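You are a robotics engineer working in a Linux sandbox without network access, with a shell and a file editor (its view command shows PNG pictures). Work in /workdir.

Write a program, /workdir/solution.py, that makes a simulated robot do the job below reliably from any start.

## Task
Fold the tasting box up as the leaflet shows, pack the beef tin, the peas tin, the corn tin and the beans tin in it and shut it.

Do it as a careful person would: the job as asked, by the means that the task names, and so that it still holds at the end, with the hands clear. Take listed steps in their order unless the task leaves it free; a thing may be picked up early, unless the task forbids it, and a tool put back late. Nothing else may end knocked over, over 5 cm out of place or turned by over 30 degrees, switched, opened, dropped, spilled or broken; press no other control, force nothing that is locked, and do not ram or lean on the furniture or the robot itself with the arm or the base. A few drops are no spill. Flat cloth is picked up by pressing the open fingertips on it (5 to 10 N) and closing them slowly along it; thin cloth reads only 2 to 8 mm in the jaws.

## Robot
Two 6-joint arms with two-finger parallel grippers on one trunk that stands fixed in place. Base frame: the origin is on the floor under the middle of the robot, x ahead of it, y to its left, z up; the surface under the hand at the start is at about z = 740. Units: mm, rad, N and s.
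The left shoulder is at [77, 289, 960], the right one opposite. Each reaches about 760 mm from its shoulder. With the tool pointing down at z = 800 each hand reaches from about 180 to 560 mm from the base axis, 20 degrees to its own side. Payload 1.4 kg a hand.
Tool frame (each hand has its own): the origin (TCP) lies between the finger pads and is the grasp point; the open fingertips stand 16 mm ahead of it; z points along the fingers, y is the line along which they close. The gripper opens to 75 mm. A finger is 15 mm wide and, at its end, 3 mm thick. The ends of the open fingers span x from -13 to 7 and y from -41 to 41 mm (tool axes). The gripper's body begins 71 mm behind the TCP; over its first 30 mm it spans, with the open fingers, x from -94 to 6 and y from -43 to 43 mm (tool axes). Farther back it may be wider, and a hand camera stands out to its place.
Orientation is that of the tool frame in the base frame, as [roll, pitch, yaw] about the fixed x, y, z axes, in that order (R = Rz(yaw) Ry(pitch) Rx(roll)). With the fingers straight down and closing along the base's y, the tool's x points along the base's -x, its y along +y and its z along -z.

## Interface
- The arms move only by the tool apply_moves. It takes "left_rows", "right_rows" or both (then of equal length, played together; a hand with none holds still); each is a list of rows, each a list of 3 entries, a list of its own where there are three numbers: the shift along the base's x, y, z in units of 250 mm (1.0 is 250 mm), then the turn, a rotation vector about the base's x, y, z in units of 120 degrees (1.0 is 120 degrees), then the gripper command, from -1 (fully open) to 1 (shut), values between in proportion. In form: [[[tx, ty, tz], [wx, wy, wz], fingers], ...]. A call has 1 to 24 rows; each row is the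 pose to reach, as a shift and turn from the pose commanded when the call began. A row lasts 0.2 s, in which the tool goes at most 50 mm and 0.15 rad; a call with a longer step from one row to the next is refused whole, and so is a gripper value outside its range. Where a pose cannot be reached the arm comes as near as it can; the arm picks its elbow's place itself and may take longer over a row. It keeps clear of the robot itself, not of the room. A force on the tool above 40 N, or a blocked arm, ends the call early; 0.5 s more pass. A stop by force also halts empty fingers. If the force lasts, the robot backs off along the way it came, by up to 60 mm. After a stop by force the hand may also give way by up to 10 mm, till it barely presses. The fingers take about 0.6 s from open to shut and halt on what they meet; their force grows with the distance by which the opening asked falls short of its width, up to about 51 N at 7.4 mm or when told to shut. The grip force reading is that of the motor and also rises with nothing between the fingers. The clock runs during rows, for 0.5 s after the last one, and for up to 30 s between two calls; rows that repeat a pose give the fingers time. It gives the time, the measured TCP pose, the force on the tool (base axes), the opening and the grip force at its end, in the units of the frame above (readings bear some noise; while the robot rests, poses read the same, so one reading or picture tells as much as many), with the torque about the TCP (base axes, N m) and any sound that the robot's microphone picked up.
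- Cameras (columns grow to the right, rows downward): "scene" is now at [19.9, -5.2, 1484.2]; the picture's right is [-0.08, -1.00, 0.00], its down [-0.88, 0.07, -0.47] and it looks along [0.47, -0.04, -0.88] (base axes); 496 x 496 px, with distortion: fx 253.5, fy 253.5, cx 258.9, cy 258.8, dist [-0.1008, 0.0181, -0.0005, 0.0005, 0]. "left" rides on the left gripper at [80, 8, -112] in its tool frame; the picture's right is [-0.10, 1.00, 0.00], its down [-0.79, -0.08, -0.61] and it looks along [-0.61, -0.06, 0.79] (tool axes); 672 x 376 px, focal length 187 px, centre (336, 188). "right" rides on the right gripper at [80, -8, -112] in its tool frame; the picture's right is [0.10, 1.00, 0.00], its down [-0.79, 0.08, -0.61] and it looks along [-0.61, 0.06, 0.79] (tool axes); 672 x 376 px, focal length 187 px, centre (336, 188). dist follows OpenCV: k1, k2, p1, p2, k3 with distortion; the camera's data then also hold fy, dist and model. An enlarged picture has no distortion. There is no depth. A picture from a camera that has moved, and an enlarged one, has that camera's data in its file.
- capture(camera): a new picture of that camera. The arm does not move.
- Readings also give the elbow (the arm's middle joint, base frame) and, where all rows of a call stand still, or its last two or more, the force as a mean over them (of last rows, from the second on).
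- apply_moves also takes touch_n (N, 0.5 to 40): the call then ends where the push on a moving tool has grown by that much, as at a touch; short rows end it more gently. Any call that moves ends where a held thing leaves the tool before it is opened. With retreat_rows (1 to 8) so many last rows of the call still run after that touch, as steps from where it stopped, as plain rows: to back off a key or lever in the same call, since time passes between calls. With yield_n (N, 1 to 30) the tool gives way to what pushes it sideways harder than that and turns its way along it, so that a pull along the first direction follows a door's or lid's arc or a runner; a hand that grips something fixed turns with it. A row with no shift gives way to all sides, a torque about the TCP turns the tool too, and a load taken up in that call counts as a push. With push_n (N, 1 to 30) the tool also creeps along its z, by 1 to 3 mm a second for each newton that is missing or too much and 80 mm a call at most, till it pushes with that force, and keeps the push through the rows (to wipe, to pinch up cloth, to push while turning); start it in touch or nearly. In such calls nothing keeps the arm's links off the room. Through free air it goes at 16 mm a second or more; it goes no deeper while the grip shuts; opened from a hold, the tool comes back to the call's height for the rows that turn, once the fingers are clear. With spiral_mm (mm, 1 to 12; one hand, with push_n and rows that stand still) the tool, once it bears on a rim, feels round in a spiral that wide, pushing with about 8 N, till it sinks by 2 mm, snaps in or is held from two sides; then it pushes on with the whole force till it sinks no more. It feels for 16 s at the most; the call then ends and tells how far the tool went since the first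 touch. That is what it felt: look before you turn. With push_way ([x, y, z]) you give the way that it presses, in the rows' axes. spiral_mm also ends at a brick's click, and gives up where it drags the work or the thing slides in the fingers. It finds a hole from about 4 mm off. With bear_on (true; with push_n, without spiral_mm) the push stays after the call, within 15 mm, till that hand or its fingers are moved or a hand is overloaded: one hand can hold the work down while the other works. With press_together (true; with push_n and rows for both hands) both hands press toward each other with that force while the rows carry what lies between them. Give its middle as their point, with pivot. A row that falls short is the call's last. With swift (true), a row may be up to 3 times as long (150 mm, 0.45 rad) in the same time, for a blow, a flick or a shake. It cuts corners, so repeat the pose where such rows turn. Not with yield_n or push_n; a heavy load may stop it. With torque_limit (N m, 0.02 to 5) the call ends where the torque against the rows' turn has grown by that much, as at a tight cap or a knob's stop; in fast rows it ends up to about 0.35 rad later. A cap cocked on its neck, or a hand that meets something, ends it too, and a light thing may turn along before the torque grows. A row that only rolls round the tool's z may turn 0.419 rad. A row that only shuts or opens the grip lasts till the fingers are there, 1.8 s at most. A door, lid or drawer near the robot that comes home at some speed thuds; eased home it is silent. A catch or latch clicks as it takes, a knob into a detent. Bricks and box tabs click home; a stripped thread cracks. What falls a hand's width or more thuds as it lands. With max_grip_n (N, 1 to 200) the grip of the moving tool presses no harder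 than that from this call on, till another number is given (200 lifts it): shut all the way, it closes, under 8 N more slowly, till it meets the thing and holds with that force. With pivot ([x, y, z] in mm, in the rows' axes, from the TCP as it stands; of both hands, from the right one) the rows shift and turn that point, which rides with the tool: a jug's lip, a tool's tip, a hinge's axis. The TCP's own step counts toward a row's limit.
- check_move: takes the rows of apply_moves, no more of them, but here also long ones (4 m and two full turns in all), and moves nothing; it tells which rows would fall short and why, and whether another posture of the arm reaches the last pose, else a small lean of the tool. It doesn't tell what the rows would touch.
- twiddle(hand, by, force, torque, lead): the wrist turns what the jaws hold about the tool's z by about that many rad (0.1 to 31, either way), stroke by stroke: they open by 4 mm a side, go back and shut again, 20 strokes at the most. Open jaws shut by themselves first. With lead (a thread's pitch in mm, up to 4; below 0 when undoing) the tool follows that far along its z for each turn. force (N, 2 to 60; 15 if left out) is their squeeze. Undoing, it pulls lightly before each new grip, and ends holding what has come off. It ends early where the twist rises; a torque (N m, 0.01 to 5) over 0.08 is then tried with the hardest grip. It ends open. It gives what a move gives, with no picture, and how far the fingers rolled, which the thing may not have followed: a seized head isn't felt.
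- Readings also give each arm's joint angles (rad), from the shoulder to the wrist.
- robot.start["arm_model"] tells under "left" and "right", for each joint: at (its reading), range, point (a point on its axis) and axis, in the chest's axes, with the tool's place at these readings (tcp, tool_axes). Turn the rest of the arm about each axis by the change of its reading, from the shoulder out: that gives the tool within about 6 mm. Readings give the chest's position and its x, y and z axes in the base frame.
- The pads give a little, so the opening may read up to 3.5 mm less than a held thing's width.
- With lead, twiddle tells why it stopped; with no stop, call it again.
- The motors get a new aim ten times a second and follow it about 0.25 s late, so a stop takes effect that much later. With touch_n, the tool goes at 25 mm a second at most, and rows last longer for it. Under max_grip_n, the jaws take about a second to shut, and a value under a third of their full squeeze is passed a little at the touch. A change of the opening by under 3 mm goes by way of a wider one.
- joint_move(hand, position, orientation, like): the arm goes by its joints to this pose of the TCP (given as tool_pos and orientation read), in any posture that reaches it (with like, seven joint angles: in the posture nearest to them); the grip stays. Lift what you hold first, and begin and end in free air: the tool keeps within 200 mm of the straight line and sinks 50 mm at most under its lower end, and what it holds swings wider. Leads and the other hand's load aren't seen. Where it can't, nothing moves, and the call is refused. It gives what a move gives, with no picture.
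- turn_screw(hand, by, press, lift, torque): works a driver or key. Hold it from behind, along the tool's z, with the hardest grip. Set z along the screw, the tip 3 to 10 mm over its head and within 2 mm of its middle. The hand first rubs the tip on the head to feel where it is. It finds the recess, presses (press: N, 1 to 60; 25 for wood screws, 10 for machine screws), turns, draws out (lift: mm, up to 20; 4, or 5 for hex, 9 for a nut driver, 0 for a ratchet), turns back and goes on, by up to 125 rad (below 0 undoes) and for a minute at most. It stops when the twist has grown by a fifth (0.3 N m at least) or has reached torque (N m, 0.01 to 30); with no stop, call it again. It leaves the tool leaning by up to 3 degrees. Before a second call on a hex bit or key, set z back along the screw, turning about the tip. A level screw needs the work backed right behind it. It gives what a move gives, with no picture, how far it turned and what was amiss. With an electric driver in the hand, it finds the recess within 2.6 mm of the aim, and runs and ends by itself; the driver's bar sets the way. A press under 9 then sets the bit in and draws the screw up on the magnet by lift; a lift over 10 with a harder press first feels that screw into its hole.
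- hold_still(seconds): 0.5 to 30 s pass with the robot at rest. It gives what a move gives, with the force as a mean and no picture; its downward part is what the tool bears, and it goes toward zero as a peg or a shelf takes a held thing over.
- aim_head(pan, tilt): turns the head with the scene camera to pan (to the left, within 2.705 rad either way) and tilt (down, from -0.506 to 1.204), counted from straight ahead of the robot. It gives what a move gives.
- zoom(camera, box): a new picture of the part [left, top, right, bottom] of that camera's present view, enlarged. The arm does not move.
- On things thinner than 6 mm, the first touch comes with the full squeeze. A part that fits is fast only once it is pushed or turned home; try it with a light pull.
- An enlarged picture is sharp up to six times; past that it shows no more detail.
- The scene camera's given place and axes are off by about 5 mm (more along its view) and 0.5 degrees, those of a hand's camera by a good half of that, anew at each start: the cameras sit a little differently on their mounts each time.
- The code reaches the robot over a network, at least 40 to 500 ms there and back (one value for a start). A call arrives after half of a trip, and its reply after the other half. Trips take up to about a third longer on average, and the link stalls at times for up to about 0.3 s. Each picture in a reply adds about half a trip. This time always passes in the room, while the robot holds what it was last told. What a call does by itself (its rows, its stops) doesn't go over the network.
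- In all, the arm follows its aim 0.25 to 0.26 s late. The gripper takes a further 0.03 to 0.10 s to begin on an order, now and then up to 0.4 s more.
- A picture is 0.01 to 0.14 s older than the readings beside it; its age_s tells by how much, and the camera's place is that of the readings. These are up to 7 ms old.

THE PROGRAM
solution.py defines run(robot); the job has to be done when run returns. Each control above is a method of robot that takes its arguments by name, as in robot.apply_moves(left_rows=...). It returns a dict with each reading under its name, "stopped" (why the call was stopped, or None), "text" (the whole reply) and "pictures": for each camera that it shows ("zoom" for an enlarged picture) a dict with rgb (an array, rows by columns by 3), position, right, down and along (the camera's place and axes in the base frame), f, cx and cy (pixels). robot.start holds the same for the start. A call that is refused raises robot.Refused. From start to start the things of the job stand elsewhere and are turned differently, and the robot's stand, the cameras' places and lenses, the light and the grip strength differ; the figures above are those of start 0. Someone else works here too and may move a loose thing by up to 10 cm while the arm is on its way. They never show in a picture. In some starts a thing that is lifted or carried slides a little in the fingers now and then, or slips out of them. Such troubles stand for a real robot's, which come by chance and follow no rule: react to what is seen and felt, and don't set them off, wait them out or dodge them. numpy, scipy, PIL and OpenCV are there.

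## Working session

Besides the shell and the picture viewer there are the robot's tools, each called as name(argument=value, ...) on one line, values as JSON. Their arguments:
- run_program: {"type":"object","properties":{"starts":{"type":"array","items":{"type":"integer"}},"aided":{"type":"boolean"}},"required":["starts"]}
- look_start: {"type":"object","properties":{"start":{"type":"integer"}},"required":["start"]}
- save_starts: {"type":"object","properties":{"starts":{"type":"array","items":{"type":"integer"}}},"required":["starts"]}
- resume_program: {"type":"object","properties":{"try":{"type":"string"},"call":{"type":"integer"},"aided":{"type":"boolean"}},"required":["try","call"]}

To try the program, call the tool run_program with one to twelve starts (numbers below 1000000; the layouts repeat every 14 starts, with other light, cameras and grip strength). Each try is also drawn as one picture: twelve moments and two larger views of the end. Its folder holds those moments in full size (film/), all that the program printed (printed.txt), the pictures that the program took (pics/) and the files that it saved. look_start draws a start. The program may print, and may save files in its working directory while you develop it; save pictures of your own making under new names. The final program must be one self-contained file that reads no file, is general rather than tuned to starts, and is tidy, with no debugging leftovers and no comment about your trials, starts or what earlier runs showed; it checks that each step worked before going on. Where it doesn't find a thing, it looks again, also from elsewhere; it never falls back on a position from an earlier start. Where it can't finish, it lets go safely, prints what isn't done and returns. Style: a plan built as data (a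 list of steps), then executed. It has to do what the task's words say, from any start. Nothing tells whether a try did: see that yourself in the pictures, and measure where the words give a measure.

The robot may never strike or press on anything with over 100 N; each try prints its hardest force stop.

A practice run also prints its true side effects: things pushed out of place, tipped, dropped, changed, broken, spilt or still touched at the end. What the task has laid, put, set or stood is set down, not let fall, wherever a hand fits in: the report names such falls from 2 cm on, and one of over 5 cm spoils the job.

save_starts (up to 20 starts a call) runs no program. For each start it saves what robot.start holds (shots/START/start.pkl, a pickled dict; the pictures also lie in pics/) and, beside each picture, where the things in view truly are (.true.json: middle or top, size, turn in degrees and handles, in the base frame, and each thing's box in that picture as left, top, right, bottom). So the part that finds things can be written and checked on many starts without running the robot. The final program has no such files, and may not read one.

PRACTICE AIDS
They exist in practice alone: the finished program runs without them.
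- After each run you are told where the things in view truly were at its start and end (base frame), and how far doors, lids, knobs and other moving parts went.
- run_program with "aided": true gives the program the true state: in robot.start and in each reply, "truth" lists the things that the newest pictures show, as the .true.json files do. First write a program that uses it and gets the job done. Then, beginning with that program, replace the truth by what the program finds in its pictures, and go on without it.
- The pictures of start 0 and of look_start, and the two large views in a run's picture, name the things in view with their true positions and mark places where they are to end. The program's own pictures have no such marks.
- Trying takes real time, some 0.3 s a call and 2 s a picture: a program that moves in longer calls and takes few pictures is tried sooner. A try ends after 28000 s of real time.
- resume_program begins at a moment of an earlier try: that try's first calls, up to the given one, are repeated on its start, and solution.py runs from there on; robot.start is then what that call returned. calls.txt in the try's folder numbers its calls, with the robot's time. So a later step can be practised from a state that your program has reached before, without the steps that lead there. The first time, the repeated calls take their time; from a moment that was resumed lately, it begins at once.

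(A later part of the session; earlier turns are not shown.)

```bash
cd /workdir; cat src/d_job.py src/f_pack.py src/g_plan.py
```

```text
# ---------------------------------------------------------------- what the robot knows

# Balls that cover the hand and wrist: middle in the tool frame, counted from the tip, and radius.
HAND_BALLS = [((-10, 25, -20), 30), ((-10, -25, -20), 30), ((-35, 0, -65), 65), ((-45, 0, -110), 75),
              ((85, 0, -140), 40), ((30, 0, -160), 35), ((-44, 0, -180), 55), ((-44, 0, -250), 85)]
# Poses from which a hand's camera sees the blank: tip, lean, tilt and the camera's side.
SURVEY = [((120, 0, 100), 20, 0, 180), ((50, -10, 60), 22, 0, 180), ((0, -70, 80), 0, 0, 130),
          ((90, 45, 60), 0, 0, 180), ((110, 120, 60), 21, 12, 180), ((30, 120, 130), 20, 20, 270),
          ((30, 50, 120), 20, 45, 270), ((40, 0, 60), 0, 0, 270), ((10, -90, 80), 22, -15, 270),
          ((20, -60, 70), 25, 15, 270), ((20, -130, 60), 0, 18, 260), ((90, -100, 60), 25, 15, 300),
          ((30, -20, 70), 25, 5, 215), ((230, -60, 70), 0, 0, 230), ((250, 20, 80), 0, 0, 275)]


class Eyes:
    """Takes pictures and puts them where the cameras truly are."""

    def __init__(self, hands):
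        self.hands, self.whites = hands, {}
        self.head_turn, self.head_shift = np.eye(3), np.zeros(3)
        hands.call("aim_head", pan=0.0, tilt=1.1)
        self.overview = self.capture("scene")

    def capture(self, camera):
        return self.placed(camera, self.hands.call("capture", camera=camera)["pictures"][camera])

    def zoom(self, points, margin):
        """The head's enlarged picture of the part of the table round these points."""
        pixels = self.overview.project(points.reshape(-1, 3))
        low, high = pixels.min(axis=0), pixels.max(axis=0)
        half = (high - low).max() / 2 + margin * self.overview.scale(points.reshape(-1, 3).mean(axis=0))
        size = self.overview.brightness.shape[0]
        half = int(np.clip(half, size / 12, size / 2))
        left, top = np.clip((low + high) / 2 - half, 0, size - 2 * half).astype(int).tolist()
        reply = self.hands.call("zoom", camera="scene", box=[left, top, left + 2 * half, top + 2 * half])
        return self.placed("scene", reply["pictures"]["zoom"])

    def placed(self, camera, shot):
        picture = Picture(shot)
        picture.colours -= self.whites.setdefault(camera, picture.white())
        if camera == "scene":
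            picture.position = self.head_turn @ picture.position + self.head_shift
            picture.axes = self.head_turn @ picture.axes
            self.hide_arms(picture)
        else:
            read = self.hands.reading(camera)
            picture.fixing = read.axes.T @ (picture.position - read.point), read.axes.T @ picture.axes
            picture.joints, picture.read = self.hands.joints(camera), read
            picture.position, picture.axes = self.hand_camera(camera, picture)
        return picture

    def hand_camera(self, hand, picture):
        arm = self.hands.arms[hand]
        tool, turn = arm.corrected(picture.read, picture.joints, 1), matrix_of(arm.mount[3:])
        return (tool.point + tool.axes @ (turn @ picture.fixing[0] + arm.mount[:3]),
                tool.axes @ turn @ picture.fixing[1])

    def hide_arms(self, picture):
        for hand in HANDS:
            tool = self.hands.actual(hand)
            balls = [(tool.point + tool.axes @ middle, radius) for middle, radius in HAND_BALLS]
            balls += [(middle, 65) for middle in np.linspace(balls[-1][0], self.hands.reply[hand + "_elbow"], 7)]
            for middle, radius in balls:
                cv2.circle(picture.clear, picture.project(middle).astype(int).tolist(),
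                           int(radius * picture.scale(middle)), 0, -1)

    def calibrate(self, box, head_view, views):
        """Find the arms' offsets, the camera mounts and head's place that make all views of the
        flat blank agree. Gives the blank's pose and how many views of each hand were used."""
        arms = self.hands.arms
        priors = np.tile(np.r_[0.012, 0.012, 0.012, 0.05, 0.03, 0.02, [12] * 3, [2.5] * 3, [0.005] * 3], 2)

        def adopt(values):
            for hand, part in zip(HANDS, np.split(values[3:] * priors, 2)):
                arms[hand].offsets, arms[hand].shift, arms[hand].mount = np.split(part, [6, 9])
            return Box(*(box.pose + values[:3]))

        def gap(blank, seen, position, axes, lever):
            turn = blank.axes @ seen[1] @ axes.T
            return np.r_[blank.origin + blank.axes @ seen[0] + turn @ lever - position - lever, 150 * rotvec(turn)]

        def residuals(values):
            blank = adopt(values)
            gaps = [gap(blank, head_seen, head_view.position, head_view.axes, np.zeros(3)) / [6, 6, 8, 1.3, 1.3, 1.3]]
            for hand, picture, seen in sights:
                position, axes = self.hand_camera(hand, picture)
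                gaps.append(gap(blank, seen, position, axes, picture.read.point - position) / 1.1)
            return np.concatenate(gaps + [values[3:]])

        head_seen = camera_over_blank(head_view, box, (8, 4, 3))
        if head_seen is None:
            raise Hitch("the blank's outline is not clear from the head")
        values, blank = np.zeros(33), box
        for reaches in ((28, 16, 8, 4, 3), (8, 4, 3)):
            sights = []
            for hand, picture in views:
                picture.position, picture.axes = self.hand_camera(hand, picture)
                if (seen := camera_over_blank(picture, blank, reaches)) is not None:
                    sights.append((hand, picture, seen))
            values = least_squares(residuals, values, loss="soft_l1", f_scale=2, max_nfev=15).x
            blank = adopt(values)
        turn = blank.axes @ head_seen[1] @ head_view.axes.T
        shift = blank.origin + blank.axes @ head_seen[0] - turn @ head_view.position
        self.head_turn, self.head_shift = turn @ self.head_turn, turn @ self.head_shift + shift
        self.overview = self.capture("scene")
        return blank, min(sum(sight[0] == hand for sight in sights) for hand in HANDS)


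class Job:
    """The hands, the eyes and what was last seen."""

    def __init__(self, robot):
        self.hands = Hands(robot)
        self.hands.park()
        self.eyes = Eyes(self.hands)
        self.edge = front_edge(self.eyes.overview)
        self.box = search_box(self.eyes.overview, Box(400, 0, 0))
        self.tins, self.notes = {}, {}

    def box_pictures(self, *boxes):
        corners = np.concatenate([slab.reshape(-1, 3) for box in boxes for slab in box.slabs().values()])
        pictures = [self.eyes.zoom(corners, 35)]
        for picture in pictures:
            front = picture.project(np.array([(x, y, TABLE) for x in (60, self.edge + 5) for y in (-400, 400)]))
            cv2.fillConvexPoly(picture.clear, cv2.convexHull(front.astype(np.int32)), 0)
        return pictures

    def see_box(self, shape=None):
        """Measure the box's pose and the creases in `shape`, which may have come to the angles
        given there. Search for the box if it is not where it was."""
        shape, pose = shape or {}, self.box.pose
        shapes = [self.box.angles] + [{**self.box.angles, **shape}] * bool(shape)
        for _ in range(3):
            guesses = [Box(*pose, angles) for angles in shapes]
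            pictures = self.box_pictures(*guesses)
            box, _ = max((fit_box(pictures, guess, list(shape)) for guess in guesses), key=lambda found: found[1])
            if misfit(pictures[0], box) < 2:
                self.box = box
                return box
            pose = search_box(self.eyes.capture("scene"), guesses[-1]).pose
        raise Hitch("the box is not seen in the shape it should have")

    def tin_pictures(self, missing):
        """Pictures in which to look for the tins that are still missing, the likeliest first."""
        for sign in (1, -1):
            places = [self.tins[name].centre for name in missing if name in self.tins]
            if places := [place for place in places if sign * place[1] > 0]:
                yield self.eyes.zoom(np.array(places), 110)
        for y in (250, -200):
            yield self.eyes.zoom(np.array([450.0, y, TABLE]), 300)
        for hand in HANDS:
            self.hands.approach(hand, Box(330, 0, 0).way(hand, (260, 0, 150), pointing(), NEAR))
            picture = self.eyes.capture(hand)
            self.hands.park()
            yield picture

    def tin_in(self, picture, name):
        """The tin as the picture shows it, on the table or on the box's floor, or None."""
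        tin = lying_tin(picture, name, TABLE)
        if tin is not None and np.all(np.abs(self.box.local("right", tin.centre)[:2]) < (85, 72)):
            return lying_tin(picture, name, TABLE + CARD)
        return tin

    def see_tins(self, names):
        missing = list(names)
        pictures = self.tin_pictures(missing)
        while missing:
            if (picture := next(pictures, None)) is None:
                raise Hitch(f"the {missing[0]} is not to be seen")
            for name in list(missing):
                if (tin := self.tin_in(picture, name)) is not None:
                    self.tins[name] = tin
                    missing.remove(name)

# ---------------------------------------------------------------- packing

SLOT_U, BACK_ROW, FRONT_ROW = 37.5, 37.0, -23.0
GRIP_DEPTH = 11.0


def in_tray(job, name):
    u, v, _ = job.box.local("right", job.tins[name].centre)
    return abs(u) < 85 and abs(v) < 72


def extent(job, name, hand="right"):
    """Least and greatest (u, v) of a tin."""
    tin = job.tins[name]
    corners = np.array([job.box.local(hand, corner) for corner in tin.centre + (TIN_CORNERS * TIN) @ tin.axes.T])
    return corners.min(axis=0)[:2], corners.max(axis=0)[:2]


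def packed(job, name):
    """Whether the tin lies in a quarter of the tray, clear of where the wings and the tuck flap go."""
    low, high = extent(job, name)
    return (in_tray(job, name) and low[0] > -76 and high[0] < 76 and low[1] > -57 and np.all(high - low < (73, 61))
            and (low[0] > -2 or high[0] < 2) and (low[1] > 2 or high[1] < 10))


def free_slot(job, hand, name):
    """(u, v) for the next tin on that hand's side, keeping clear of those already in."""
    others = [extent(job, other, hand) for other in job.tins if other != name and in_tray(job, other)]
    behind = [low[1] for low, high in others if low[0] + high[0] > 0 and low[1] + high[1] > 10]
    v = np.clip(min(behind) - 34, FRONT_ROW - 6, FRONT_ROW + 1) if behind else BACK_ROW
    beside = [high[0] for low, high in others if low[0] + high[0] < 0 and abs(low[1] + high[1] - 2 * v) < 90]
    return np.clip(max(beside, default=-10) + 40, SLOT_U, SLOT_U + 3), v


def grasp_of(job, hand, tin, gap):
    """Fingers down on either side of the tin, in the easier of the two ways round."""
    arm = job.hands.arms[hand]
    ways = [Way(tin.centre + UP * (TIN[2] / 2 - GRIP_DEPTH), tool_axes(DOWN, sign * tin.axes[:, 0]), gap)
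            for sign in (1, -1)]
    return min(ways, key=lambda way: 10 * arm.posture(way)[1] + abs(arm.posture(way)[0][5]))


def tin_in_hand(job, hand, name):
    """How the tin sits between the fingers: its middle and its axes in the tool frame."""
    picture, tool = job.eyes.capture(hand), job.hands.actual(hand)

    def seat(values):
        return Tin(np.array([values[0], 0, values[1] + TIN[2] / 2 - GRIP_DEPTH]),
                   spin((0, 1, 0), np.radians(values[2])) @ np.diag([1, -1, -1]))

    def in_room(values):
        return Tin(tool.point + tool.axes @ seat(values).centre, tool.axes @ seat(values).axes)

    tin, quality = fit_tin(picture, name, in_room, np.zeros(3), np.diag([1, 0.7, 1.5]))
    if quality < 0.4 or not 45 < tool.gap < 58:
        raise Hitch(f"the {name} is not seen between the fingers")
    return Tin(tool.axes.T @ (tin.centre - tool.point), tool.axes.T @ tin.axes)


def put_down(hands, hand, way, gap):
    """Lower what the hand holds till it bears, and let go unless it bears well above `way`."""
    hands.go(hand, way.raised(9), step=10, rest=1, carrying=True)
    hands.press(hand, 4, carrying=True)
    if hands.actual(hand).point[2] > way.point[2] + 7:
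        raise Hitch("the tin has come down on something")
    hands.grip(hand, gap)
    hands.go(hand, hands.aim[hand].raised(70), step=20)


def pack_tin(job, name):
    hands, box = job.hands, job.box
    hand = "left" if box.local("right", job.tins[name].centre)[0] < 0 else "right"
    gap = 62 if in_tray(job, name) else STROKE
    grasp = grasp_of(job, hand, job.tins[name], gap)
    hands.approach(hand, grasp.raised(55), clearance=110)
    seen = job.tin_in(job.eyes.capture(hand), name)
    if seen is None or norm(seen.centre - job.tins[name].centre) > 25:
        raise Hitch(f"the {name} is not where it was")
    grasp = grasp_of(job, hand, seen, gap)
    sag = hands.settle(hand, grasp.raised(22), step=15)
    hands.go(hand, grasp.moved(sag), step=8, rest=1)
    hands.grip(hand, 0)
    u, v = free_slot(job, hand, name)
    try:
        carried = grasp.opened(0)
        over = box.way(hand, (u, min(v, 28), 72), pointing(), OUTWARD)
        hands.go(hand, [carried.raised(25), carried.raised(63), over], step=25, rest=1, carrying=True)
        seat = tin_in_hand(job, hand, name)

        def holding(v, w):
            level = box.way(hand, (u, v, w + TIN[2] / 2), pointing(), OUTWARD)
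            axes = level.axes @ np.diag([1, -1, -1]) @ seat.axes.T
            return Way(level.point - axes @ seat.centre, axes)

        placing = hands.settle(hand, holding(min(v, 28), 56), step=10, carrying=True)
        hands.go(hand, holding(min(v, 28), 30).moved(placing), step=10, carrying=True)
        placing = hands.settle(hand, holding(v, 28), sag=placing, step=10, carrying=True)
        put_down(hands, hand, holding(v, CARD).moved(placing * (1, 1, 0)), 57)
        job.tins[name] = Tin(box.origin + box.vector(hand, (u, v, CARD + TIN[2] / 2)), box.axes)
    except Hitch:
        if hands.aim[hand].gap == 0 and hands.reading(hand).gap > 40:
            here = hands.aim[hand]
            hands.go(hand, [here.raised(max(0, TABLE + 80 - here.point[2])), carried.raised(70), carried.raised(25)])
            put_down(hands, hand, carried.raised(15), gap)
        raise


# ---------------------------------------------------------------- shutting

def shut_lid(job):
    """Draw the lid over by a fingertip on the tuck flap, push the flap in behind the front wall
    while the other hand keeps the box from sliding, and press the lid home."""
    hands, hand, helper = job.hands, "right", "left"
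    wall, lid, tuck = job.box["back wall"], job.box["lid"], job.box["tuck"]

    def on_tuck(slope, fold, gap=40, radius=20, off=3, u=10, tilt=20):
        upright = min(90, max(wall, slope - lid))
        v, w = on_lid(upright, slope - upright, 136)
        way = slope + fold
        point = u, v + radius * cos(way) + off * sin(way), w + radius * sin(way) - off * cos(way)
        return job.box.way(hand, point, pointing(22, tilt), OUTWARD, gap, finger=(0, -1, 0))

    def backstop(u, v, w):
        return job.box.way(helper, (u, v, w), pointing(20, 5), OUTWARD)

    def on_top(tilt, v, w):
        return job.box.way(hand, (10, v, w), pointing(22, tilt), OUTWARD, 40, finger=(0, 1, 0))

    start = wall + lid
    behind = on_tuck(start, tuck, 0, 8, 34, tilt=22)
    hands.approach(hand, behind.backed(60), clearance=230)
    sag = hands.settle(hand, behind) * (0, 0, 1)
    hands.go(hand, on_tuck(start + 4, tuck, 0, 14, 12, tilt=21).moved(sag), step=10, rest=1)
    for slope in (50, 65, 80, 95, 110, 125, 140, 152):
        if slope > start + 8:
            hands.go(hand, on_tuck(slope, tuck + 10, np.clip(slope - 65, 0, 40)).moved(sag), step=10, rest=1)
        if slope in (110, 152) and slope > start + 8:
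            job.see_box({"back wall": 90, "lid": slope - 85})
    if job.box["lid"] < 45:
        raise Hitch("the lid has slipped off the finger")

    hands.go(helper, [backstop(150, 92, 110).opened(0), backstop(40, 92, 40), backstop(0, 92, 14)], rest=1)
    hands.settle(helper, backstop(0, 86, 10), step=5)
    hands.press(helper, 15, bear_on=True)
    job.see_box()

    extra = np.zeros(3)
    for slope, fold, tries in ((156, 72, 1), (157, 88, 2), (158, 107, 4), (164, 107, 3), (168, 101, 2)):
        way = on_tuck(slope, fold, radius=24, u=6)
        for _ in range(tries):
            hands.go(hand, way.moved(extra), step=5, rest=1, slack=60)
            _, v, w = job.box.axes.T @ (way.point - hands.fingertip(hand, way))
            if max(abs(v), abs(w)) < 1.5:
                break
            push = np.clip(1.6 * v, -8, 8)
            extra = extra + job.box.axes @ (0, push, np.clip(0.8 * w, -8, 8) + 0.35 * push)
    hands.go(hand, hands.aim[hand].moved(0.7 * hands.lag(hand)), step=5, rest=1)

    here = hands.aim[helper]
    hands.go(helper, [here.moved(job.box.vector(helper, step)) for step in ((0, 12, 20), (60, 25, 90))])
    hands.park([helper])
    job.see_box({"lid": 82})
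    for stage in ((10, -28, 63), (0, -28, 63), (-10, -27, 62), (-20, -24, 60), (-22, -22, 54)):
        hands.go(hand, on_top(*stage), step=4, rest=1)
    for w in (50, 47, 44, 41, 38):
        hands.go(hand, on_top(-22, -22, w), step=4, rest=1)
        if hands.fingertip(hand, on_top(-22, -22, w))[2] < TABLE + 49:
            break
    hands.go(hand, hands.aim[hand].raised(25), step=4)


# ---------------------------------------------------------------- the plan

# act(job, *arguments) does the step and done(job) tells whether it holds. `shape` names the
# creases that it moves, with the angles at which they should come to rest; `place` gives
# the x at which the box has to lie for it; `tins` are the tins to look at afterwards.
Step = namedtuple("Step", "name act arguments done shape place tins tries", defaults=({}, None, (), 4))


def blank_place(job):
    """The whole blank on the table, and its front within easy reach."""
    return max(398, job.edge + 203)


def tray_place(job):
    """Near enough to reach behind the lid."""
    return max(335, job.edge + 60)


def within(**limits):
    return lambda job: all(low <= job.box[name.replace("_", " ")] <= high for name, (low, high) in limits.items())


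def fold_step(name, act, hand, crease, rest, low, high, place, also=()):
    crease = f"{hand} {crease}"
    return Step(name.format(hand), act, (hand,), within(**{crease: (low, high)}),
                {crease: rest, **{f"{hand} {other}": angle for other, angle in also}}, place)


TRAY = {"front wall": 90, "wall top": 90, "inner wall": 90,
        **{f"{hand} {part}": 90 for hand in HANDS for part in ("side", "front ear")}}
SHUT = {"back wall": 89, "lid": 91, "tuck": 88}

PLAN = [
    Step("take the bearings of the hands", take_bearings, (), lambda job: job.notes.get("views used", 0) >= 8),
    *[fold_step("fold up the {} side", fold_side, hand, "side", 85, 80, 115, blank_place,
                (("front ear", -15), ("back ear", -15))) for hand in HANDS[::-1]],
    *[step for hand in HANDS[::-1] for step in (
        fold_step("fold in the {} front ear", fold_front_ear, hand, "front ear", 67, 55, 130, blank_place,
                  (("side", 80),)),
        fold_step("fold in the {} back ear", fold_back_ear, hand, "back ear", 92, 84, 130, blank_place,
                  (("side", 78),)))],
    Step("raise the front wall", raise_front, (), within(front_wall=(30, 100)),
         {"front wall": 45, "wall top": 15, "inner wall": 0}, blank_place),
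    Step("roll the inner wall down into its slots", roll_front, (),
         within(front_wall=(82, 100), wall_top=(70, 110)), TRAY, blank_place),
    *[fold_step("fold the lid's {} wing", fold_wing, hand, "wing", 94, 87, 120, tray_place) for hand in HANDS[::-1]],
    Step("raise the back wall", raise_back, (), within(back_wall=(22, 100)), {"back wall": 33, "lid": 0}, tray_place),
    Step("fold the tuck flap", fold_tuck, (), within(tuck=(59, 110)),
         {"back wall": 28, "lid": 0, "tuck": 67}, tray_place),
    *[Step("pack the " + name, pack_tin, (name,), lambda job, name=name: packed(job, name), {}, tray_place, (name,), 6)
      for name in TIN_COLOURS],
    Step("shut the lid", shut_lid, (), lambda job: job.box["back wall"] + job.box["lid"] > 175, SHUT, tray_place),
]


def withdraw(job):
    """Ease off whatever the fingers touch or pinch, and park both hands."""
    hands = job.hands
    for _ in range(3):
        try:
            for hand in HANDS[::-1]:
                if hands.aim[hand].gap < 1 < hands.reading(hand).gap:
                    hands.grip(hand, 30, max_grip_n=200)
                here = hands.aim[hand]
                if here.point[2] < TABLE + 100:
                    hands.go(hand, here.backed(25).raised(TABLE + 80 - here.point[2]), slack=90)
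            return hands.park()
        except Hitch as hitch:
            print("while withdrawing:", hitch)


def make_ready(job, step):
    """See that the tins are out of the way and in reach, and that the box lies where the step needs it."""
    def astray():
        return np.any(np.abs(job.box.pose - (step.place(job), 0, 0)) > (16, 22, 6))

    if astray() or step.tins or not job.tins:
        job.see_tins([name for name in TIN_COLOURS if name not in job.tins or not in_tray(job, name)])
    for _ in range(10):
        if tin_errands(job):
            move_tin_aside(job)
        elif astray():
            slide_box(job, step.place(job))
        else:
            return
    raise Hitch("the box and the tins will not stay where they are slid")


def perform(job, step):
    for _ in range(step.tries):
        if job.tins and step.done(job):
            return True
        try:
            if step.place:
                make_ready(job, step)
            step.act(job, *step.arguments)
        except Hitch as hitch:
            print(f"{step.name}: {hitch}")
        withdraw(job)
        try:
            job.see_box(step.shape)
            job.see_tins(step.tins)
        except Hitch as hitch:
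            print(f"{step.name}: {hitch}")
        if step.done(job):
            return True
    return False


def run(robot):
    job = Job(robot)
    for index, step in enumerate(PLAN):
        if not perform(job, step):
            print("Not done:", "; ".join(later.name for later in PLAN[index:]))
            return
    print("The box is folded, packed and shut.")
```

```bash
cd /workdir; cat src/z_dev.py mk.py x1.py ed.py lg.sh sm.sh; ls runs data
```

```text
# ================================================================ DEV ONLY
import pickle, sys, time, traceback
from PIL import Image
LOG=open("log.txt","w"); T0=time.time(); DEV=dict(n=0,truth={},shots=[],last={},rec=[],job=None)
def log(*a): print(*a,file=LOG,flush=True)
I=lambda a:str(np.round(a).astype(int).tolist()).replace(" ","")
F1=lambda a:"["+",".join("%.1f"%x for x in a)+"]"
AB=lambda n:"LID" if n=="lid" else "TK" if n=="tuck" else "".join(w[0] for w in n.split()).upper()
def tname(n): return n.replace("tasting box ","").replace("lid wing","wing").replace("lid flap","tuck")
def tangles(): return {n:t["now"] for n,t in DEV["truth"].items() if "now" in t and n in PANELS}
def tpose():
    b=DEV["truth"].get("tasting box"); return None if b is None else np.array([*b["centre"][:2],(b["yaw"]+270)%360-180])
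def caller():
    f=sys._getframe(2)
    while f.f_code.co_name in("call","_call","move","go","settle","approach","press","grip","lift","anchor","capture","zoom","<lambda>","in_reach","placed","<listcomp>","<genexpr>"): f=f.f_back
    return "%s:%d"%(f.f_code.co_name[:10],f.f_lineno)
_call=Hands.call
def call(s,control,**kw):
    short=""
    if control=="apply_moves" and CHECK:
        DEV["n"]+=1; c=s.robot.check_move(**{k:v for k,v in kw.items() if k.endswith("_rows")})
        if "every row is in reach" not in c["text"]: short=" SHORT "+c["text"][:170].replace("\n"," ")
    DEV["n"]+=1
    t0=time.time()
    try: r=_call(s,control,**kw); DEV.setdefault("spent",{}); DEV["spent"][control]=DEV["spent"].get(control,0)+time.time()-t0
    except Hitch as e: log("[%d] %s REFUSED %s"%(DEV["n"],caller(),str(e)[:150])); raise
    for t in r.get("truth") or []: DEV["truth"][tname(t["name"])]=t
    if control=="apply_moves": DEV["pending"]=("[%d] %s"%(DEV["n"],caller()),[k[:-5] for k in kw if k.endswith("_rows")],short,r)
    return r
Hands.call=call
_lag=Hands.lag; _rebase=Hands.rebase
def flush(s):
    if not DEV.get("pending"): return
    o,hs,short,r=DEV.pop("pending"); job=DEV["job"]; box=getattr(job,"box",None) or Box(400,0,0)
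    for h in hs: o+=" %s p%s e%s F%s o%.0f"%(h[0],I(box.local("right",s.actual(h).point)),I(box.axes.T@_lag(s,h)),I(box.axes.T@np.array(r[h+"_force"])),r[h+"_opening"])
    a=tangles(); o+=" |"+"".join(" %s=%.0f"%(AB(n),v) for n,v in a.items() if abs(v-DEV["last"].get(n,0))>1.5)
    DEV["last"].update({n:v for n,v in a.items() if abs(v-DEV["last"].get(n,0))>1.5})
    p=tpose()
    if p is not None and np.abs(p-DEV["last"].get("pose",0)).max()>1.5: DEV["last"]["pose"]=p; o+=" box%s"%I(p)
    for n in TIN_COLOURS:
        if n in DEV["truth"]:
            c=np.array(DEV["truth"][n]["centre"])
            if np.abs(c-DEV["last"].setdefault(n,c)).max()>3: DEV["last"][n]=c; o+=" %s%s"%(n[:-4],I(c-(0,0,750)))
    log(o+(" STOP "+r["stopped"][:110] if r["stopped"] else "")+(" HEARD "+r["heard"] if r.get("heard") else "")+short)
def lag(s,h): flush(s); return _lag(s,h)
def rebase(s,h,gap=None): flush(s); return _rebase(s,h,gap)
Hands.lag=lag; Hands.rebase=rebase
def pack_picture(p,shot):
    return dict(jpg=cv2.imencode(".png",shot["rgb"])[1],shot={k:v for k,v in shot.items() if k!="rgb"},position=p.position,axes=p.axes,clear=np.packbits(p.clear>0),white=p.white_used,camera=p.camera)
_placed=Eyes.placed
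def placed(s,camera,shot):
    p=_placed(s,camera,shot); p.shot=shot; p.white_used=s.whites[camera]; p.camera=camera; DEV["pic"]=p; return p
Eyes.placed=placed
def record(kind,pics,**kw):
    with open("rec.pkl","ab") as f: pickle.dump(dict(kind=kind,n=DEV["n"],pics=[pack_picture(p,p.shot) for p in pics],truth=dict(DEV["truth"]),**kw),f)
_bp=Job.box_pictures
def box_pictures(s,*b): DEV["bp"]=_bp(s,*b); return DEV["bp"]
Job.box_pictures=box_pictures
_see=Job.see_box
def see_box(s,shape=None):
    DEV["job"]=s; before=s.box; t0=time.time(); fail=None
    try: _see(s,shape)
    except Hitch as e: fail=e
    b=s.box; a=tangles(); p=tpose(); record("box",DEV["bp"],before=(before.pose,before.angles),shape=shape,after=(b.pose,b.angles),fail=bool(fail))
    log("[%d] SEE%s %s%s mis%.1f"%(DEV["n"]," FAILED" if fail else "",F1(b.pose),"" if p is None else " d"+F1(b.pose-p),misfit(DEV["bp"][0],b)),
        " ".join("%s=%.0f"%(AB(n),v)+("/%.0f"%a[n] if n in a else "") for n,v in b.angles.items() if n in (shape or {}) or abs(v-a.get(n,v))>4),"%.0fs"%(time.time()-t0))
    if TRUE_ANGLES and a:
        s.box=fit_box(DEV["bp"],Box(*(p+DEV.get("gauge",0) if fail else b.pose),{**b.angles,**a}),[])[0]; DEV["gauge"]=s.box.pose-p; return s.box
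    if fail: raise fail
    return b
Job.see_box=see_box
_tin_in=Job.tin_in
def tin_in(s,picture,name):
    t=_tin_in(s,picture,name); record("tin",[picture],name=name,found=None if t is None else tuple(t)); g=DEV["truth"].get(name)
    yaw=lambda t:np.degrees(np.arctan2(t.axes[1,0],t.axes[0,0]))
    if t is not None or picture.camera!="scene": log("[%d] TIN %s %s"%(DEV["n"],name[:-4],picture.camera),"none" if t is None else I([*t.centre[:2],yaw(t)])+(" d"+F1([*(t.centre-g["centre"]),(yaw(t)-g["yaw"]+90)%180-90]) if g else ""))
    if t is None and TRUE_TINS and g and picture.camera!="scene": t=Tin(np.array(g["centre"])+np.r_[DEV.get("gauge",np.zeros(3))[:2],0],yawed(g["yaw"]))
    return t
Job.tin_in=tin_in
_tih=tin_in_hand
def tin_in_hand(job,hand,name):
    try: t=_tih(job,hand,name); log("   seat",F1(t.centre),"pitch %.1f"%np.degrees(np.arcsin(t.axes[2,0]))); return t
    finally: record("held",[DEV["pic"]],name=name,tool=tuple(job.hands.actual(hand)))
_cal=Eyes.calibrate
def calibrate(s,box,head_view,views):
    t0=time.time(); record("cal",[head_view]+[p for _,p in views],views=[(h,p.fixing,p.joints,tuple(p.read)) for h,p in views],box=box.pose,model=s.hands.robot.start["arm_model"],chest=s.hands.robot.start["chest position"])
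    b,used=_cal(s,box,head_view,views); p=tpose()
    log("CAL used",used,"blank d",None if p is None else F1(b.pose-p),*["%s off%s t%s mount%s"%(h[0],F1(np.degrees(a.offsets)),I(a.shift),F1(a.mount[:3])) for h,a in s.hands.arms.items()],"%.0fs"%(time.time()-t0))
    if TIPS:
        for h in HANDS:
            s.hands.approach(h,Box(330,0,0).way(h,(150,0,150),pointing(),OUTWARD,75)); q=s.placed(h,s.hands.call("zoom",camera=h,box=[260,130,412,215])["pictures"]["zoom"]); record("tips",[q],hand=h,tool=tuple(s.hands.actual(h))); s.hands.park()
    return b,used
Eyes.calibrate=calibrate
def stored_bearings(job):
    m=DEV["model"]; c=(CALS or {}).get(str([round(x,2) for x in m["left"]["at"]+m["right"]["at"]]))
    if c is None: return take_bearings(job)
    for k,a in job.hands.arms.items(): a.offsets,a.shift,a.mount=map(np.array,c["arms"][k]); job.hands.rebase(k); job.hands.anchor(k)
    job.eyes.head_turn,job.eyes.head_shift=map(np.array,c["head"]); job.eyes.overview=job.eyes.capture("scene"); job.notes["views used"]=15; job.see_box()
PLAN[0]=PLAN[0]._replace(act=stored_bearings)
_perform=perform
def perform(job,step):
    DEV["job"]=job; log("=== %s (call %d, %.0f s real, %.0f s robot)"%(step.name,DEV["n"],time.time()-T0,job.hands.reply["time"]))
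    with open("state.pkl","ab") as f: pickle.dump(dict(step=step.name,n=DEV["n"],arms={h:(a.offsets,a.shift,a.mount) for h,a in job.hands.arms.items()},model=DEV["model"],whites=job.eyes.whites,head=(job.eyes.head_turn,job.eyes.head_shift),edge=job.edge,box=(job.box.pose,job.box.angles),tins={n:tuple(t) for n,t in job.tins.items()},notes=job.notes),f)
    ok=_perform(job,step._replace(tries=min(step.tries,TRIES)))
    if STOP_AFTER and STOP_AFTER in step.name: log("stopped for practice"); return False
    return ok
_print=print
def print(*a,**k):
    if "file" not in k: log("!!",*a)
    _print(*a,**k)
_run=run
def run(robot):
    global PLAN
    try:
        if RESUME:
            st=RESUME; A=np.array; robot.start["arm_model"]=DEV["model"]=st["model"]; DEV["n"]=st["n"]; job=Job.__new__(Job); job.hands=h=Hands(robot); job.eyes=e=Eyes.__new__(Eyes)
            for k,a in h.arms.items(): a.offsets,a.shift,a.mount=map(A,st["arms"][k]); h.rebase(k,min(75,h.reply[k+"_opening"])); h.anchor(k)
            e.hands=h; e.whites={k:np.float32(v) for k,v in st["whites"].items()}; e.head_turn,e.head_shift=map(A,st["head"]); e.overview=e.capture("scene")
            job.edge=st["edge"]; job.box=Box(*st["box"][0],st["box"][1]); job.tins={n:Tin(*map(A,t)) for n,t in st["tins"].items()}; job.notes=st["notes"]
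            for step in PLAN[[s.name for s in PLAN].index(st["step"]):]:
                if not perform(job,step): break
        else: DEV["model"]=robot.start["arm_model"]; _run(robot)
    except Exception: log(traceback.format_exc()); raise
    log("spent",{k:round(v) for k,v in DEV["spent"].items()},"cpu %.0f"%time.process_time())
    log("END call %d, %.0f s real"%(DEV["n"],time.time()-T0),{AB(n):round(v) for n,v in tangles().items()})
#!/usr/bin/env python3
# mk.py [final] [KEY=value ...] [resume=RUNDIR:step-substring]
import sys,glob,pickle,numpy as np,py_compile
src=''.join(open(f).read() for f in sorted(glob.glob('/workdir/src/[a-y]_*.py')))
if 'final' not in sys.argv:
    o=dict(CHECK='False',TRUE_ANGLES='False',TRUE_TINS='False',TIPS='False',TRIES='9',CALS='None',STOP_AFTER='None',RESUME='None')
    def plain(x):
        if isinstance(x,dict): return {k:plain(v) for k,v in x.items()}
        if isinstance(x,(list,tuple)): return [plain(v) for v in x]
        return x.tolist() if hasattr(x,'tolist') else x
    extra=''
    for a in sys.argv[1:]:
        k,v=a.split('=',1)
        if k=='resume':
            d,name=v.split(':'); f=open(glob.glob(f'/workdir/runs/{d}*/state.pkl')[0],'rb')
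            while name not in (st:=pickle.load(f))['step']: pass
            def plain(x):
                if isinstance(x,dict): return {k:plain(v) for k,v in x.items()}
                if isinstance(x,(list,tuple)): return [plain(v) for v in x]
                return x.tolist() if hasattr(x,'tolist') else x
            o['RESUME']=repr(plain(st)); print('resume at call',st['n'],st['step'])
        elif k=='cals': o['CALS']=repr(plain(pickle.load(open('/workdir/data/cals.pkl','rb'))))
        elif k=='exp': extra=open(v).read()
        else: o[k]=v
    src+='\n'+''.join(f'{k}={v}\n' for k,v in o.items())+open('/workdir/src/z_dev.py').read()+extra
open('/workdir/solution.py','w').write(src); py_compile.compile('/workdir/solution.py',doraise=True)

def experiment(job):
    hands=job.hands; hand="right"; hold_down(job,"left",(42,-15)); edge=133.5
    DEV["quiet"]=True
    for name,lean,tilt,down,depth,stepw,pre in (("base",18,0,4,36,1.5,None),("d25",16,0,4,25,1.5,None),("d50",20,0,4,50,1.5,None),("lean8",8,0,4,36,1.5,None),("lean0",0,0,4,36,1.5,None),("lean30",30,0,4,36,1.5,None),
        ("tilt+20",18,20,4,36,1.5,None),("tilt-20",18,-20,4,36,1.5,None),("down14",18,0,14,36,1.5,None),("roll",28,0,8,36,1.5,0),("quick",18,0,4,36,4,None),("lean42",42,0,4,36,1.5,None)):
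        def pad(u,w,lean=lean): return job.box.way(hand,(u,0,w),pointing(lean,tilt),NEAR,38,finger=(1,0,0))
        l0=lean if pre is None else pre
        try:
            hands.go(hand,[pad(edge+10,30,l0),pad(edge+10,8,l0)],rest=1); hands.go(hand,pad(edge+10,0,l0),step=4)
            hands.go(hand,pad(edge+10,0,l0),rest=8,push_n=down,push_way=DOWN,slack=90); w0=job.box.local(hand,hands.fingertip(hand,pad(0,0)))[2]
            hands.go(hand,pad(edge-depth,0,l0),step=6,slack=120,push_n=down,push_way=DOWN)
            if pre is not None: hands.go(hand,pad(edge-depth,0),slack=120,push_n=down,push_way=DOWN,rest=2)
            tip=job.box.local(hand,hands.fingertip(hand,pad(0,0))); out="%s table%.1f at%s F%s:"%(name,w0,F1(tip),I(job.box.axes.T@hands.reply["right_force"]))
            for w in np.arange(3,30,stepw):
                hands.go(hand,pad(edge-depth,w),step=5,slack=120); a=tangles()["right side"]; tip=job.box.local(hand,hands.fingertip(hand,pad(0,0))); F=job.box.axes.T@hands.reply["right_force"]
                if tip[0]<edge-depth+14: out+=" SLIP rest%.1f"%a; break
                out+=" %.1f>%.1f"%(tip[2],a); last=F
                if a>14.5: out+=" OK"; break
            log("X",out,"F",I(last),"lean%.0f"%np.degrees(np.arcsin(-(job.box.axes.T@hands.actual(hand).axes[:,2])[0])))
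            hands.go(hand,[pad(edge,w+5),pad(edge+15,w+5),pad(edge+15,40)],slack=90); hands.anchor(hand)
        except Hitch as e: log("X",name,e); hands.go(hand,hands.aim[hand].raised(40),slack=90); hands.anchor(hand)
PLAN[1:]=[Step("exp",experiment,(),lambda job:False,{},None,(),1)]
def sub(path,a,b,n=1):
    path='/workdir/src/'+[f for f in __import__('os').listdir('/workdir/src') if f.startswith(path)][0]
    s=open(path).read(); assert a in s,(path,a); open(path,'w').write(s.replace(a,b) if n==0 else s.replace(a,b,n))
def block(path,start,end,new):
    path='/workdir/src/'+[f for f in __import__('os').listdir('/workdir/src') if f.startswith(path)][0]
    s=open(path).read(); a=s.index(start); b=s.index(end,a+1) if end else len(s); open(path,'w').write(s[:a]+new+s[b:])
#!/bin/bash
# lg.sh run_start from-pattern [lines]  : compact log view
grep -v "take_beari\|park:\|withdraw" /workdir/runs/$1/log.txt | grep -A${3:-40} -m1 -- "$2" | sed 's/ |$//' | cut -c1-${4:-150}
#!/bin/bash
# sm.sh run : summary for every start
for d in /workdir/runs/$1_*; do echo "## $(basename $d)"; grep "^===\|^!!\|STOP\|SHORT\|FAILED\|REFUSED\|Error\|^END" $d/log.txt | grep -v "Not done" | sed 's/^=== \(.*\) (call \([0-9]*\), .*/>\2 \1/; s/fold \(up\|in\) the //; s/ p\[.*|//' | cut -c1-${2:-120} | tr '\n' ';' | cut -c1-${3:-1500}; echo; done
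data:
cals.pkl
log062_0.txt
log062_10.txt
log062_3.txt
log062_5.txt
log062_9.txt
rec060_0.pkl
rec060_10.pkl
rec061_0.pkl
rec061_10.pkl
rec061_3.pkl
rec061_9.pkl
rec062_0.pkl
rec062_10.pkl
rec062_3.pkl
rec062_5.pkl
rec062_9.pkl
sights.pkl

runs:
003_start2
004_start2
005_start10
006_start10
007_start10
008_start10
009_start10
010_start10
011_start10
012_start10
013_start10
014_start10
015_start10
016_start10
016_start5
017_start10
018_start10
019_start10
020_start10
021_start10
022_start10
023_start10
024_start10
025_start10
026_start10
027_start10
028_start10
029_start10
030_start10
031_start10
032_start10
033_start10
034_start10
035_start10
036_start10
037_start10
038_start10
039_start10
040_start10
041_start10
042_start10
043_start10
044_start10
045_start10
046_start10
047_start10
048_start10
049_start10
050_start10
051_start10
052_start10
053_start10
054_start10
055_start10
056_start10
057_start10
058_start10
059_start10
060_start0
060_start10
061_start0
061_start10
061_start3
061_start9
062_start0
062_start10
062_start3
062_start5
062_start9
063_start10
063_start5
```

```bash
cd /workdir; grep "^X" runs/063_start5/log.txt | cut -c1-330; echo; grep "^X" runs/063_start10/log.txt | cut -c1-330
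```

```text
X base table-5.4 at[129.4,-1.6,-5.3] F[13,0,10]: -4.9>-0.0 -4.8>0.0 -4.5>0.0 -3.8>0.0 -3.5>0.1 -2.2>1.4 -1.4>2.5 0.2>4.7 2.0>6.8 2.5>7.3 SLIP rest0.3 F [8,2,-5] lean17
X d25 table-5.3 at[130.5,-3.2,-4.9] F[10,-1,4]: -4.5>0.2 -3.8>0.8 -3.4>0.9 -2.4>2.0 -1.6>3.0 0.9>5.7 SLIP rest0.7 F [5,3,-3] lean14
X d50 table-5.3 at[129.1,-3.7,-5.1] F[17,0,10]: -4.5>0.2 -4.4>0.2 -4.1>0.2 -3.6>0.2 -3.4>0.3 -1.4>2.7 -0.5>3.8 0.6>4.8 2.2>6.9 3.0>7.9 4.8>10.2 10.2>0.0 SLIP rest0.0 F [0,1,-2] lean19
X lean8 table-5.7 at[130.6,-4.2,-2.7] F[13,1,9]: -2.2>3.4 -2.0>3.6 -1.6>3.7 -1.4>3.8 -0.8>3.9 0.1>4.7 0.6>5.2 1.5>6.4 3.5>8.8 4.5>9.8 6.2>11.8 7.9>14.0 SLIP rest0.0 F [7,3,-5] lean7
X lean0 table-3.0 at[110.2,-2.8,-0.4] F[5,-2,5]: SLIP rest0.0 F [7,3,-5] lean-0
X lean30 table-4.4 at[130.5,-4.0,-4.8] F[17,1,14]: -4.4>0.0 -4.1>0.0 -3.8>0.0 -3.7>0.0 -3.4>0.0 -2.7>0.2 -0.8>1.1 SLIP rest0.0 F [9,2,-3] lean29
X tilt+20 table-2.0 at[131.5,-1.6,-2.2] F[12,-1,1]: -1.3>1.7 -0.7>1.9 1.0>3.8 1.4>4.3 3.5>7.0 SLIP rest0.3 F [9,3,-5] lean16
X tilt-20 table-1.3 at[132.1,-2.3,-1.6] F[14,0,7]: -1.2>-0.0 -0.9>-0.0 -1.1>-0.0 -0.7>-0.0 -0.5>0.0 0.7>1.1 1.7>2.2 2.6>3.2 4.0>5.3 5.7>6.9 6.4>7.9 7.0>8.6 9.1>10.9 SLIP rest0.0 F [10,2,-3] lean15
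X down14 table-5.8 at[132.5,-3.4,-5.7] F[14,1,14]: -5.3>-0.0 -4.9>-0.0 -4.7>-0.0 -4.3>0.0 -4.2>0.1 -4.0>0.1 -3.2>0.8 -1.6>2.4 -0.1>4.2 1.0>5.9 2.6>7.5 8.4>0.1 SLIP rest0.1 F [0,1,-2] lean17
X roll table-3.5 at[101.6,-2.1,0.9] F[0,1,1]: SLIP rest0.0 F [0,1,-2] lean28
X quick table-5.5 at[132.5,-2.4,-4.9] F[14,0,8]: -4.5>-0.0 -3.7>0.2 -0.4>4.2 3.6>8.5 SLIP rest0.2 F [10,1,-5] lean18
X lean42 table-4.0 at[126.4,-4.6,-3.9] F[22,1,13]: -3.4>0.1 -3.1>0.1 -3.0>0.1 -2.7>0.1 -2.5>0.4 -0.5>2.4 1.2>2.7 2.7>4.6 4.2>6.3 5.6>7.7 6.5>9.1 8.7>11.5 10.6>14.0 11.9>15.5 OK F [10,0,-4] lean34

X base table-3.1 at[128.9,-2.0,-3.7] F[13,-2,6]: -3.2>-0.0 -2.4>-0.0 -2.2>-0.0 -2.0>0.0 -1.7>0.1 -1.1>0.6 -0.3>1.3 1.2>3.4 3.0>5.4 5.1>7.7 6.7>9.8 7.2>10.4 SLIP rest0.0 F [9,0,-4] lean16
X d25 table-3.2 at[130.7,-1.6,-3.4] F[9,-3,6]: -2.7>-0.0 -2.6>0.0 -2.4>0.0 -0.4>2.2 -0.1>2.2 0.2>2.3 1.3>3.4 2.1>4.5 4.7>7.1 SLIP rest0.5 F [6,4,-4] lean15
X d50 table-3.1 at[129.1,-2.6,-3.8] F[17,-1,8]: -3.3>0.1 -2.5>0.1 -2.2>0.1 -1.9>0.1 -1.5>0.4 -0.8>1.0 -0.4>1.4 1.4>3.6 2.7>5.1 3.8>6.4 5.7>8.9 7.2>10.4 7.8>11.5 8.8>12.4 10.4>14.4 SLIP rest0.0 F [13,1,-4] lean19
X lean8 table-3.9 at[130.8,-2.5,-0.9] F[13,-2,8]: -0.3>3.7 -0.2>3.7 0.1>4.0 0.6>4.3 0.8>4.4 1.2>4.4 1.6>4.4 2.5>5.2 3.4>6.6 5.3>8.6 6.7>10.3 8.2>12.0 8.6>12.5 10.6>15.1 OK F [9,2,-5] lean0
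X lean0 table-1.3 at[109.9,-1.1,1.1] F[5,-4,2]: SLIP rest0.0 F [9,2,-5] lean-2
X lean30 table-2.3 at[131.0,-1.7,-2.6] F[16,1,12]: -2.3>-0.0 -1.5>0.0 -1.2>0.0 -0.9>0.0 -1.2>0.1 -0.7>0.1 0.1>1.0 1.0>2.1 3.3>4.7 SLIP rest1.2 F [11,1,-3] lean27
X tilt+20 table-1.0 at[132.6,-3.2,-1.9] F[13,-3,11]: -1.4>0.7 -0.9>0.7 -0.5>0.7 -0.1>0.7 0.8>1.5 2.1>3.0 4.5>6.1 5.2>7.2 6.9>9.0 8.5>10.9 9.2>11.8 10.9>13.7 12.2>15.5 OK F [9,1,-5] lean10
X tilt-20 table0.1 at[132.8,-1.4,-0.7] F[14,-2,7]: -0.3>2.5 0.4>2.6 0.8>2.8 0.9>3.3 1.9>3.8 2.4>4.4 3.0>4.8 3.5>5.0 4.8>6.5 5.6>7.4 7.2>9.4 8.7>11.4 9.5>12.2 10.9>13.8 13.5>17.6 OK F [11,-2,-3] lean10
X down14 table-4.0 at[137.4,-2.6,-4.5] F[15,-1,16]: -4.2>3.4 -3.8>3.4 -3.3>3.4 -2.9>3.4 -2.6>3.4 -2.2>3.4 -2.1>3.4 -1.8>3.4 -1.5>3.5 1.2>7.0 1.3>7.2 2.0>8.0 4.0>10.3 5.6>12.3 7.9>15.2 OK F [8,5,-3] lean10
X roll table-2.2 at[117.6,-4.7,0.0] F[9,3,12]: SLIP rest3.0 F [8,5,-3] lean27
X quick table-3.1 at[133.7,-2.6,-3.7] F[13,-2,9]: -3.1>2.6 -2.3>2.6 -0.4>4.1 3.4>8.6 7.7>14.1 10.7>17.7 OK F [11,1,-3] lean10
X lean42 table-1.4 at[121.3,-1.1,-1.6] F[15,-2,7]: -0.6>25.7 OK F [9,-1,-1] lean37
```

```bash
cd /workdir; ./lg.sh 062_start0 "raise the front" 45 170; echo; ./lg.sh 062_start10 "roll the inner" 45 170
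```

```text
=== raise the front wall (call 466, 927 s real, 569 s robot)
[468] hold_down:1047 l p[-38,-18,61] e[-3,-3,1] F[0,0,1] o0
[470] hold_down:1048 l p[-38,-15,16] e[-3,0,1] F[0,-1,1] o0
[472] hold_down:1049 l p[-36,-17,-3] e[-1,-2,-18] F[-6,-3,13] o0
[473] SEE [398.5,0.2,-3.6] d[0.5,3.2,0.4] mis0.5  2s
[475] raise_fron:1184 r p[30,-148,161] e[15,-2,136] F[3,-3,-1] o75 | SHORT right hand would fall short: row 13 (row 13: the arm would meet the other arm; short by 17.0 mm
!! raise the front wall: a hand did not get where it was sent
[482] SEE [398.5,-1.0,-3.8] d[1.5,2.0,0.2] mis0.7 FW=0/0 WT=-1/0 IW=5/0 4s
[484] hold_down:1047 l p[-38,-15,63] e[-3,0,3] F[-1,1,2] o0
[486] hold_down:1048 l p[-40,-15,16] e[-5,0,1] F[-1,0,1] o0
[488] hold_down:1049 l p[-39,-17,-2] e[-4,-2,-17] F[-3,-2,11] o0
[489] SEE [398.5,-0.2,-3.6] d[1.5,2.8,0.4] mis0.6  2s
[491] raise_fron:1184 r p[28,-146,162] e[13,-1,136] F[2,-2,-1] o75 | SHORT right hand would fall short: row 13 (row 13: the arm would meet the other arm; short by 10.0 mm
!! raise the front wall: a hand did not get where it was sent
[498] SEE [398.2,-1.2,-3.8] d[1.2,2.8,0.2] mis0.7 FW=0/0 WT=4/0 IW=0/0 5s
!! Not done: raise the front wall; roll the inner wall down into its slots; fold the lid's right wing; fold the lid's left wing; raise the back wall; fold the tuck flap; 
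spent {'apply_moves': 596, 'joint_move': 38, 'aim_head': 2, 'capture': 60, 'zoom': 40, 'check_move': 2} cpu 91
END call 498, 994 s real {'RS': 76, 'RBE': 94, 'RFE': 69, 'RW': 0, 'LFE': 68, 'IW': 0, 'WT': 0, 'FW': 0, 'LS': 76, 'LBE': 94, 'BW': 0, 'LW': 0, 'LID': 0, 'TK': 0}

=== roll the inner wall down into its slots (call 638, 1195 s real, 643 s robot)
[640] hold_down:1047 l p[-38,-16,61] e[-3,-1,1] F[1,1,1] o0
[642] hold_down:1048 l p[-36,-15,15] e[-1,0,0] F[-1,-1,1] o0
[644] hold_down:1049 l p[-35,-17,-3] e[0,-2,-18] F[-5,-1,14] o0
[645] SEE [413.5,-0.2,6.1] d[0.5,-0.2,0.1] mis0.6  2s
[647] roll_front:1211 r p[22,-157,120] e[2,-2,0] F[-1,-1,1] o0 | box[413,-2,6]
[649] roll_front:1212 r p[25,-132,53] e[5,-5,-2] F[2,-2,1] o0 | WT=36
[651] roll_front:1214 r p[20,-103,72] e[0,-3,-1] F[2,-3,0] o0 | LFE=76 RFE=75 WT=40 FW=53
[653] roll_front:1214 r p[20,-78,77] e[0,-4,-1] F[2,-5,1] o0 | LFE=81 RFE=81 WT=50 IW=4 FW=65
[655] roll_front:1214 r p[20,-59,74] e[0,-4,-1] F[2,-5,1] o0 | LFE=87 RFE=88 WT=54 FW=78
[657] roll_front:1217 r p[19,-60,62] e[-1,-1,2] F[1,0,4] o40 | LFE=101 LS=79 RFE=101 RS=79 WT=59 IW=8 FW=88
[659] roll_front:1217 r p[19,-55,51] e[-1,2,3] F[3,-4,6] o45 | LS=84 RS=84 WT=68 IW=11 FW=90
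[661] roll_front:1217 r p[20,-56,38] e[0,1,2] F[1,-1,6] o45 | LFE=93 LS=88 RFE=93 RS=88 WT=85 IW=12 FW=89
[663] roll_front:1217 r p[20,-57,33] e[0,0,2] F[2,-5,6] o38 | LFE=90 RFE=90 WT=98 FW=90
[665] roll_front:1217 r p[19,-60,25] e[-1,-1,2] F[1,-2,5] o33 | IW=32
[667] roll_front:1217 r p[18,-64,21] e[-2,-1,3] F[1,-2,6] o26 | IW=46
[669] roll_front:1218 r p[18,-65,19] e[-2,0,3] F[0,-4,4] o21 | WT=96 IW=61
[671] roll_front:1219 r p[18,-67,19] e[-2,3,3] F[2,-5,9] o16 | WT=80 IW=84
[673] roll_front:1220 r p[17,-65,21] e[-3,5,5] F[0,0,1] o30 | WT=78 IW=71 FW=87
[675] roll_front:1221 r p[44,-65,74] e[-1,5,-2] F[1,0,-2] o30 | LFE=86 RFE=86 WT=55 IW=44 FW=51 box[415,-5,7]
[678] roll_front:1224 r p[39,-68,76] e[-1,1,1] F[1,-4,1] o0
[680] roll_front:1225 r p[40,-71,62] e[0,-2,2] F[0,-1,1] o0 | WT=57
[682] roll_front:1225 r p[40,-70,61] e[0,-2,2] F[0,-1,3] o0
[684] roll_front:1227 r p[38,-66,46] e[-1,2,-12] F[1,0,8] o0 | LFE=88 LS=90 RFE=88 RS=90 WT=65 IW=56 FW=54
[686] roll_front:1227 r p[38,-66,46] e[0,0,0] F[0,0,10] o0
[688] roll_front:1227 r p[38,-66,45] e[0,0,-1] F[4,1,16] o0 | WT=60 IW=61
[690] roll_front:1227 r p[38,-66,44] e[0,0,-1] F[5,1,21] o0 | WT=56 IW=65 FW=55
[699] SEE [413.5,-7.5,6.7] d[-0.5,-1.5,0.7] mis0.4 FW=53/51 WT=36/55 IW=90/44 LS=88/88 LFE=90/86 RS=90/87 RFE=90/85 13s
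[700] TIN beef scene [340,236,92] d[-0.8,-2.2,0.0,0.0]
[700] TIN peas scene [485,289,14] d[-3.0,-2.8,0.0,0.0]
[701] TIN corn scene [338,-348,102] d[-0.5,0.2,0.0,1.0]
[701] TIN beans scene [341,-233,12] d[-1.2,0.8,0.0,0.0]
[703] slide_box:1031 r p[88,-2,79] e[0,-2,2] F[0,0,1] o36
[705] slide_box:1032 r p[88,0,35] e[0,0,3] F[0,0,2] o36
[707] slide_box:1032 r p[88,1,33] e[0,0,3] F[-1,0,1] o36
[709] slide_box:1033 r p[87,0,32] e[-1,0,2] F[-1,2,3] o2 | RFE=87 RS=90
[711] slide_box:1034 r p[80,-21,32] e[1,1,2] F[0,5,6] o2 | box[402,-3,1]
[713] slide_box:1035 r p[81,-21,33] e[2,1,3] F[0,0,0] o36 | RFE=85 RS=87
[717] SEE [401.5,-3.5,0.9] d[-0.5,-0.5,-0.1] mis0.7  2s
[719] hold_down:1047 l p[-37,-15,62] e[-2,0,2] F[0,0,1] o0
[721] hold_down:1048 l p[-36,-14,18] e[-1,1,3] F[-1,0,1] o0
[723] hold_down:1049 l p[-36,-16,-2] e[-1,-1,-17] F[-3,0,10] o0
[724] SEE [401.5,-2.5,0.9] d[-0.5,0.5,-0.1] mis0.6  1s
[726] roll_front:1211 r p[25,-155,120] e[5,0,0] F[0,0,2] o0
[728] roll_front:1212 r p[26,-129,53] e[6,-1,-2] F[2,-1,1] o0
[730] roll_front:1214 r p[20,-98,73] e[0,2,0] F[3,-2,0] o0
```

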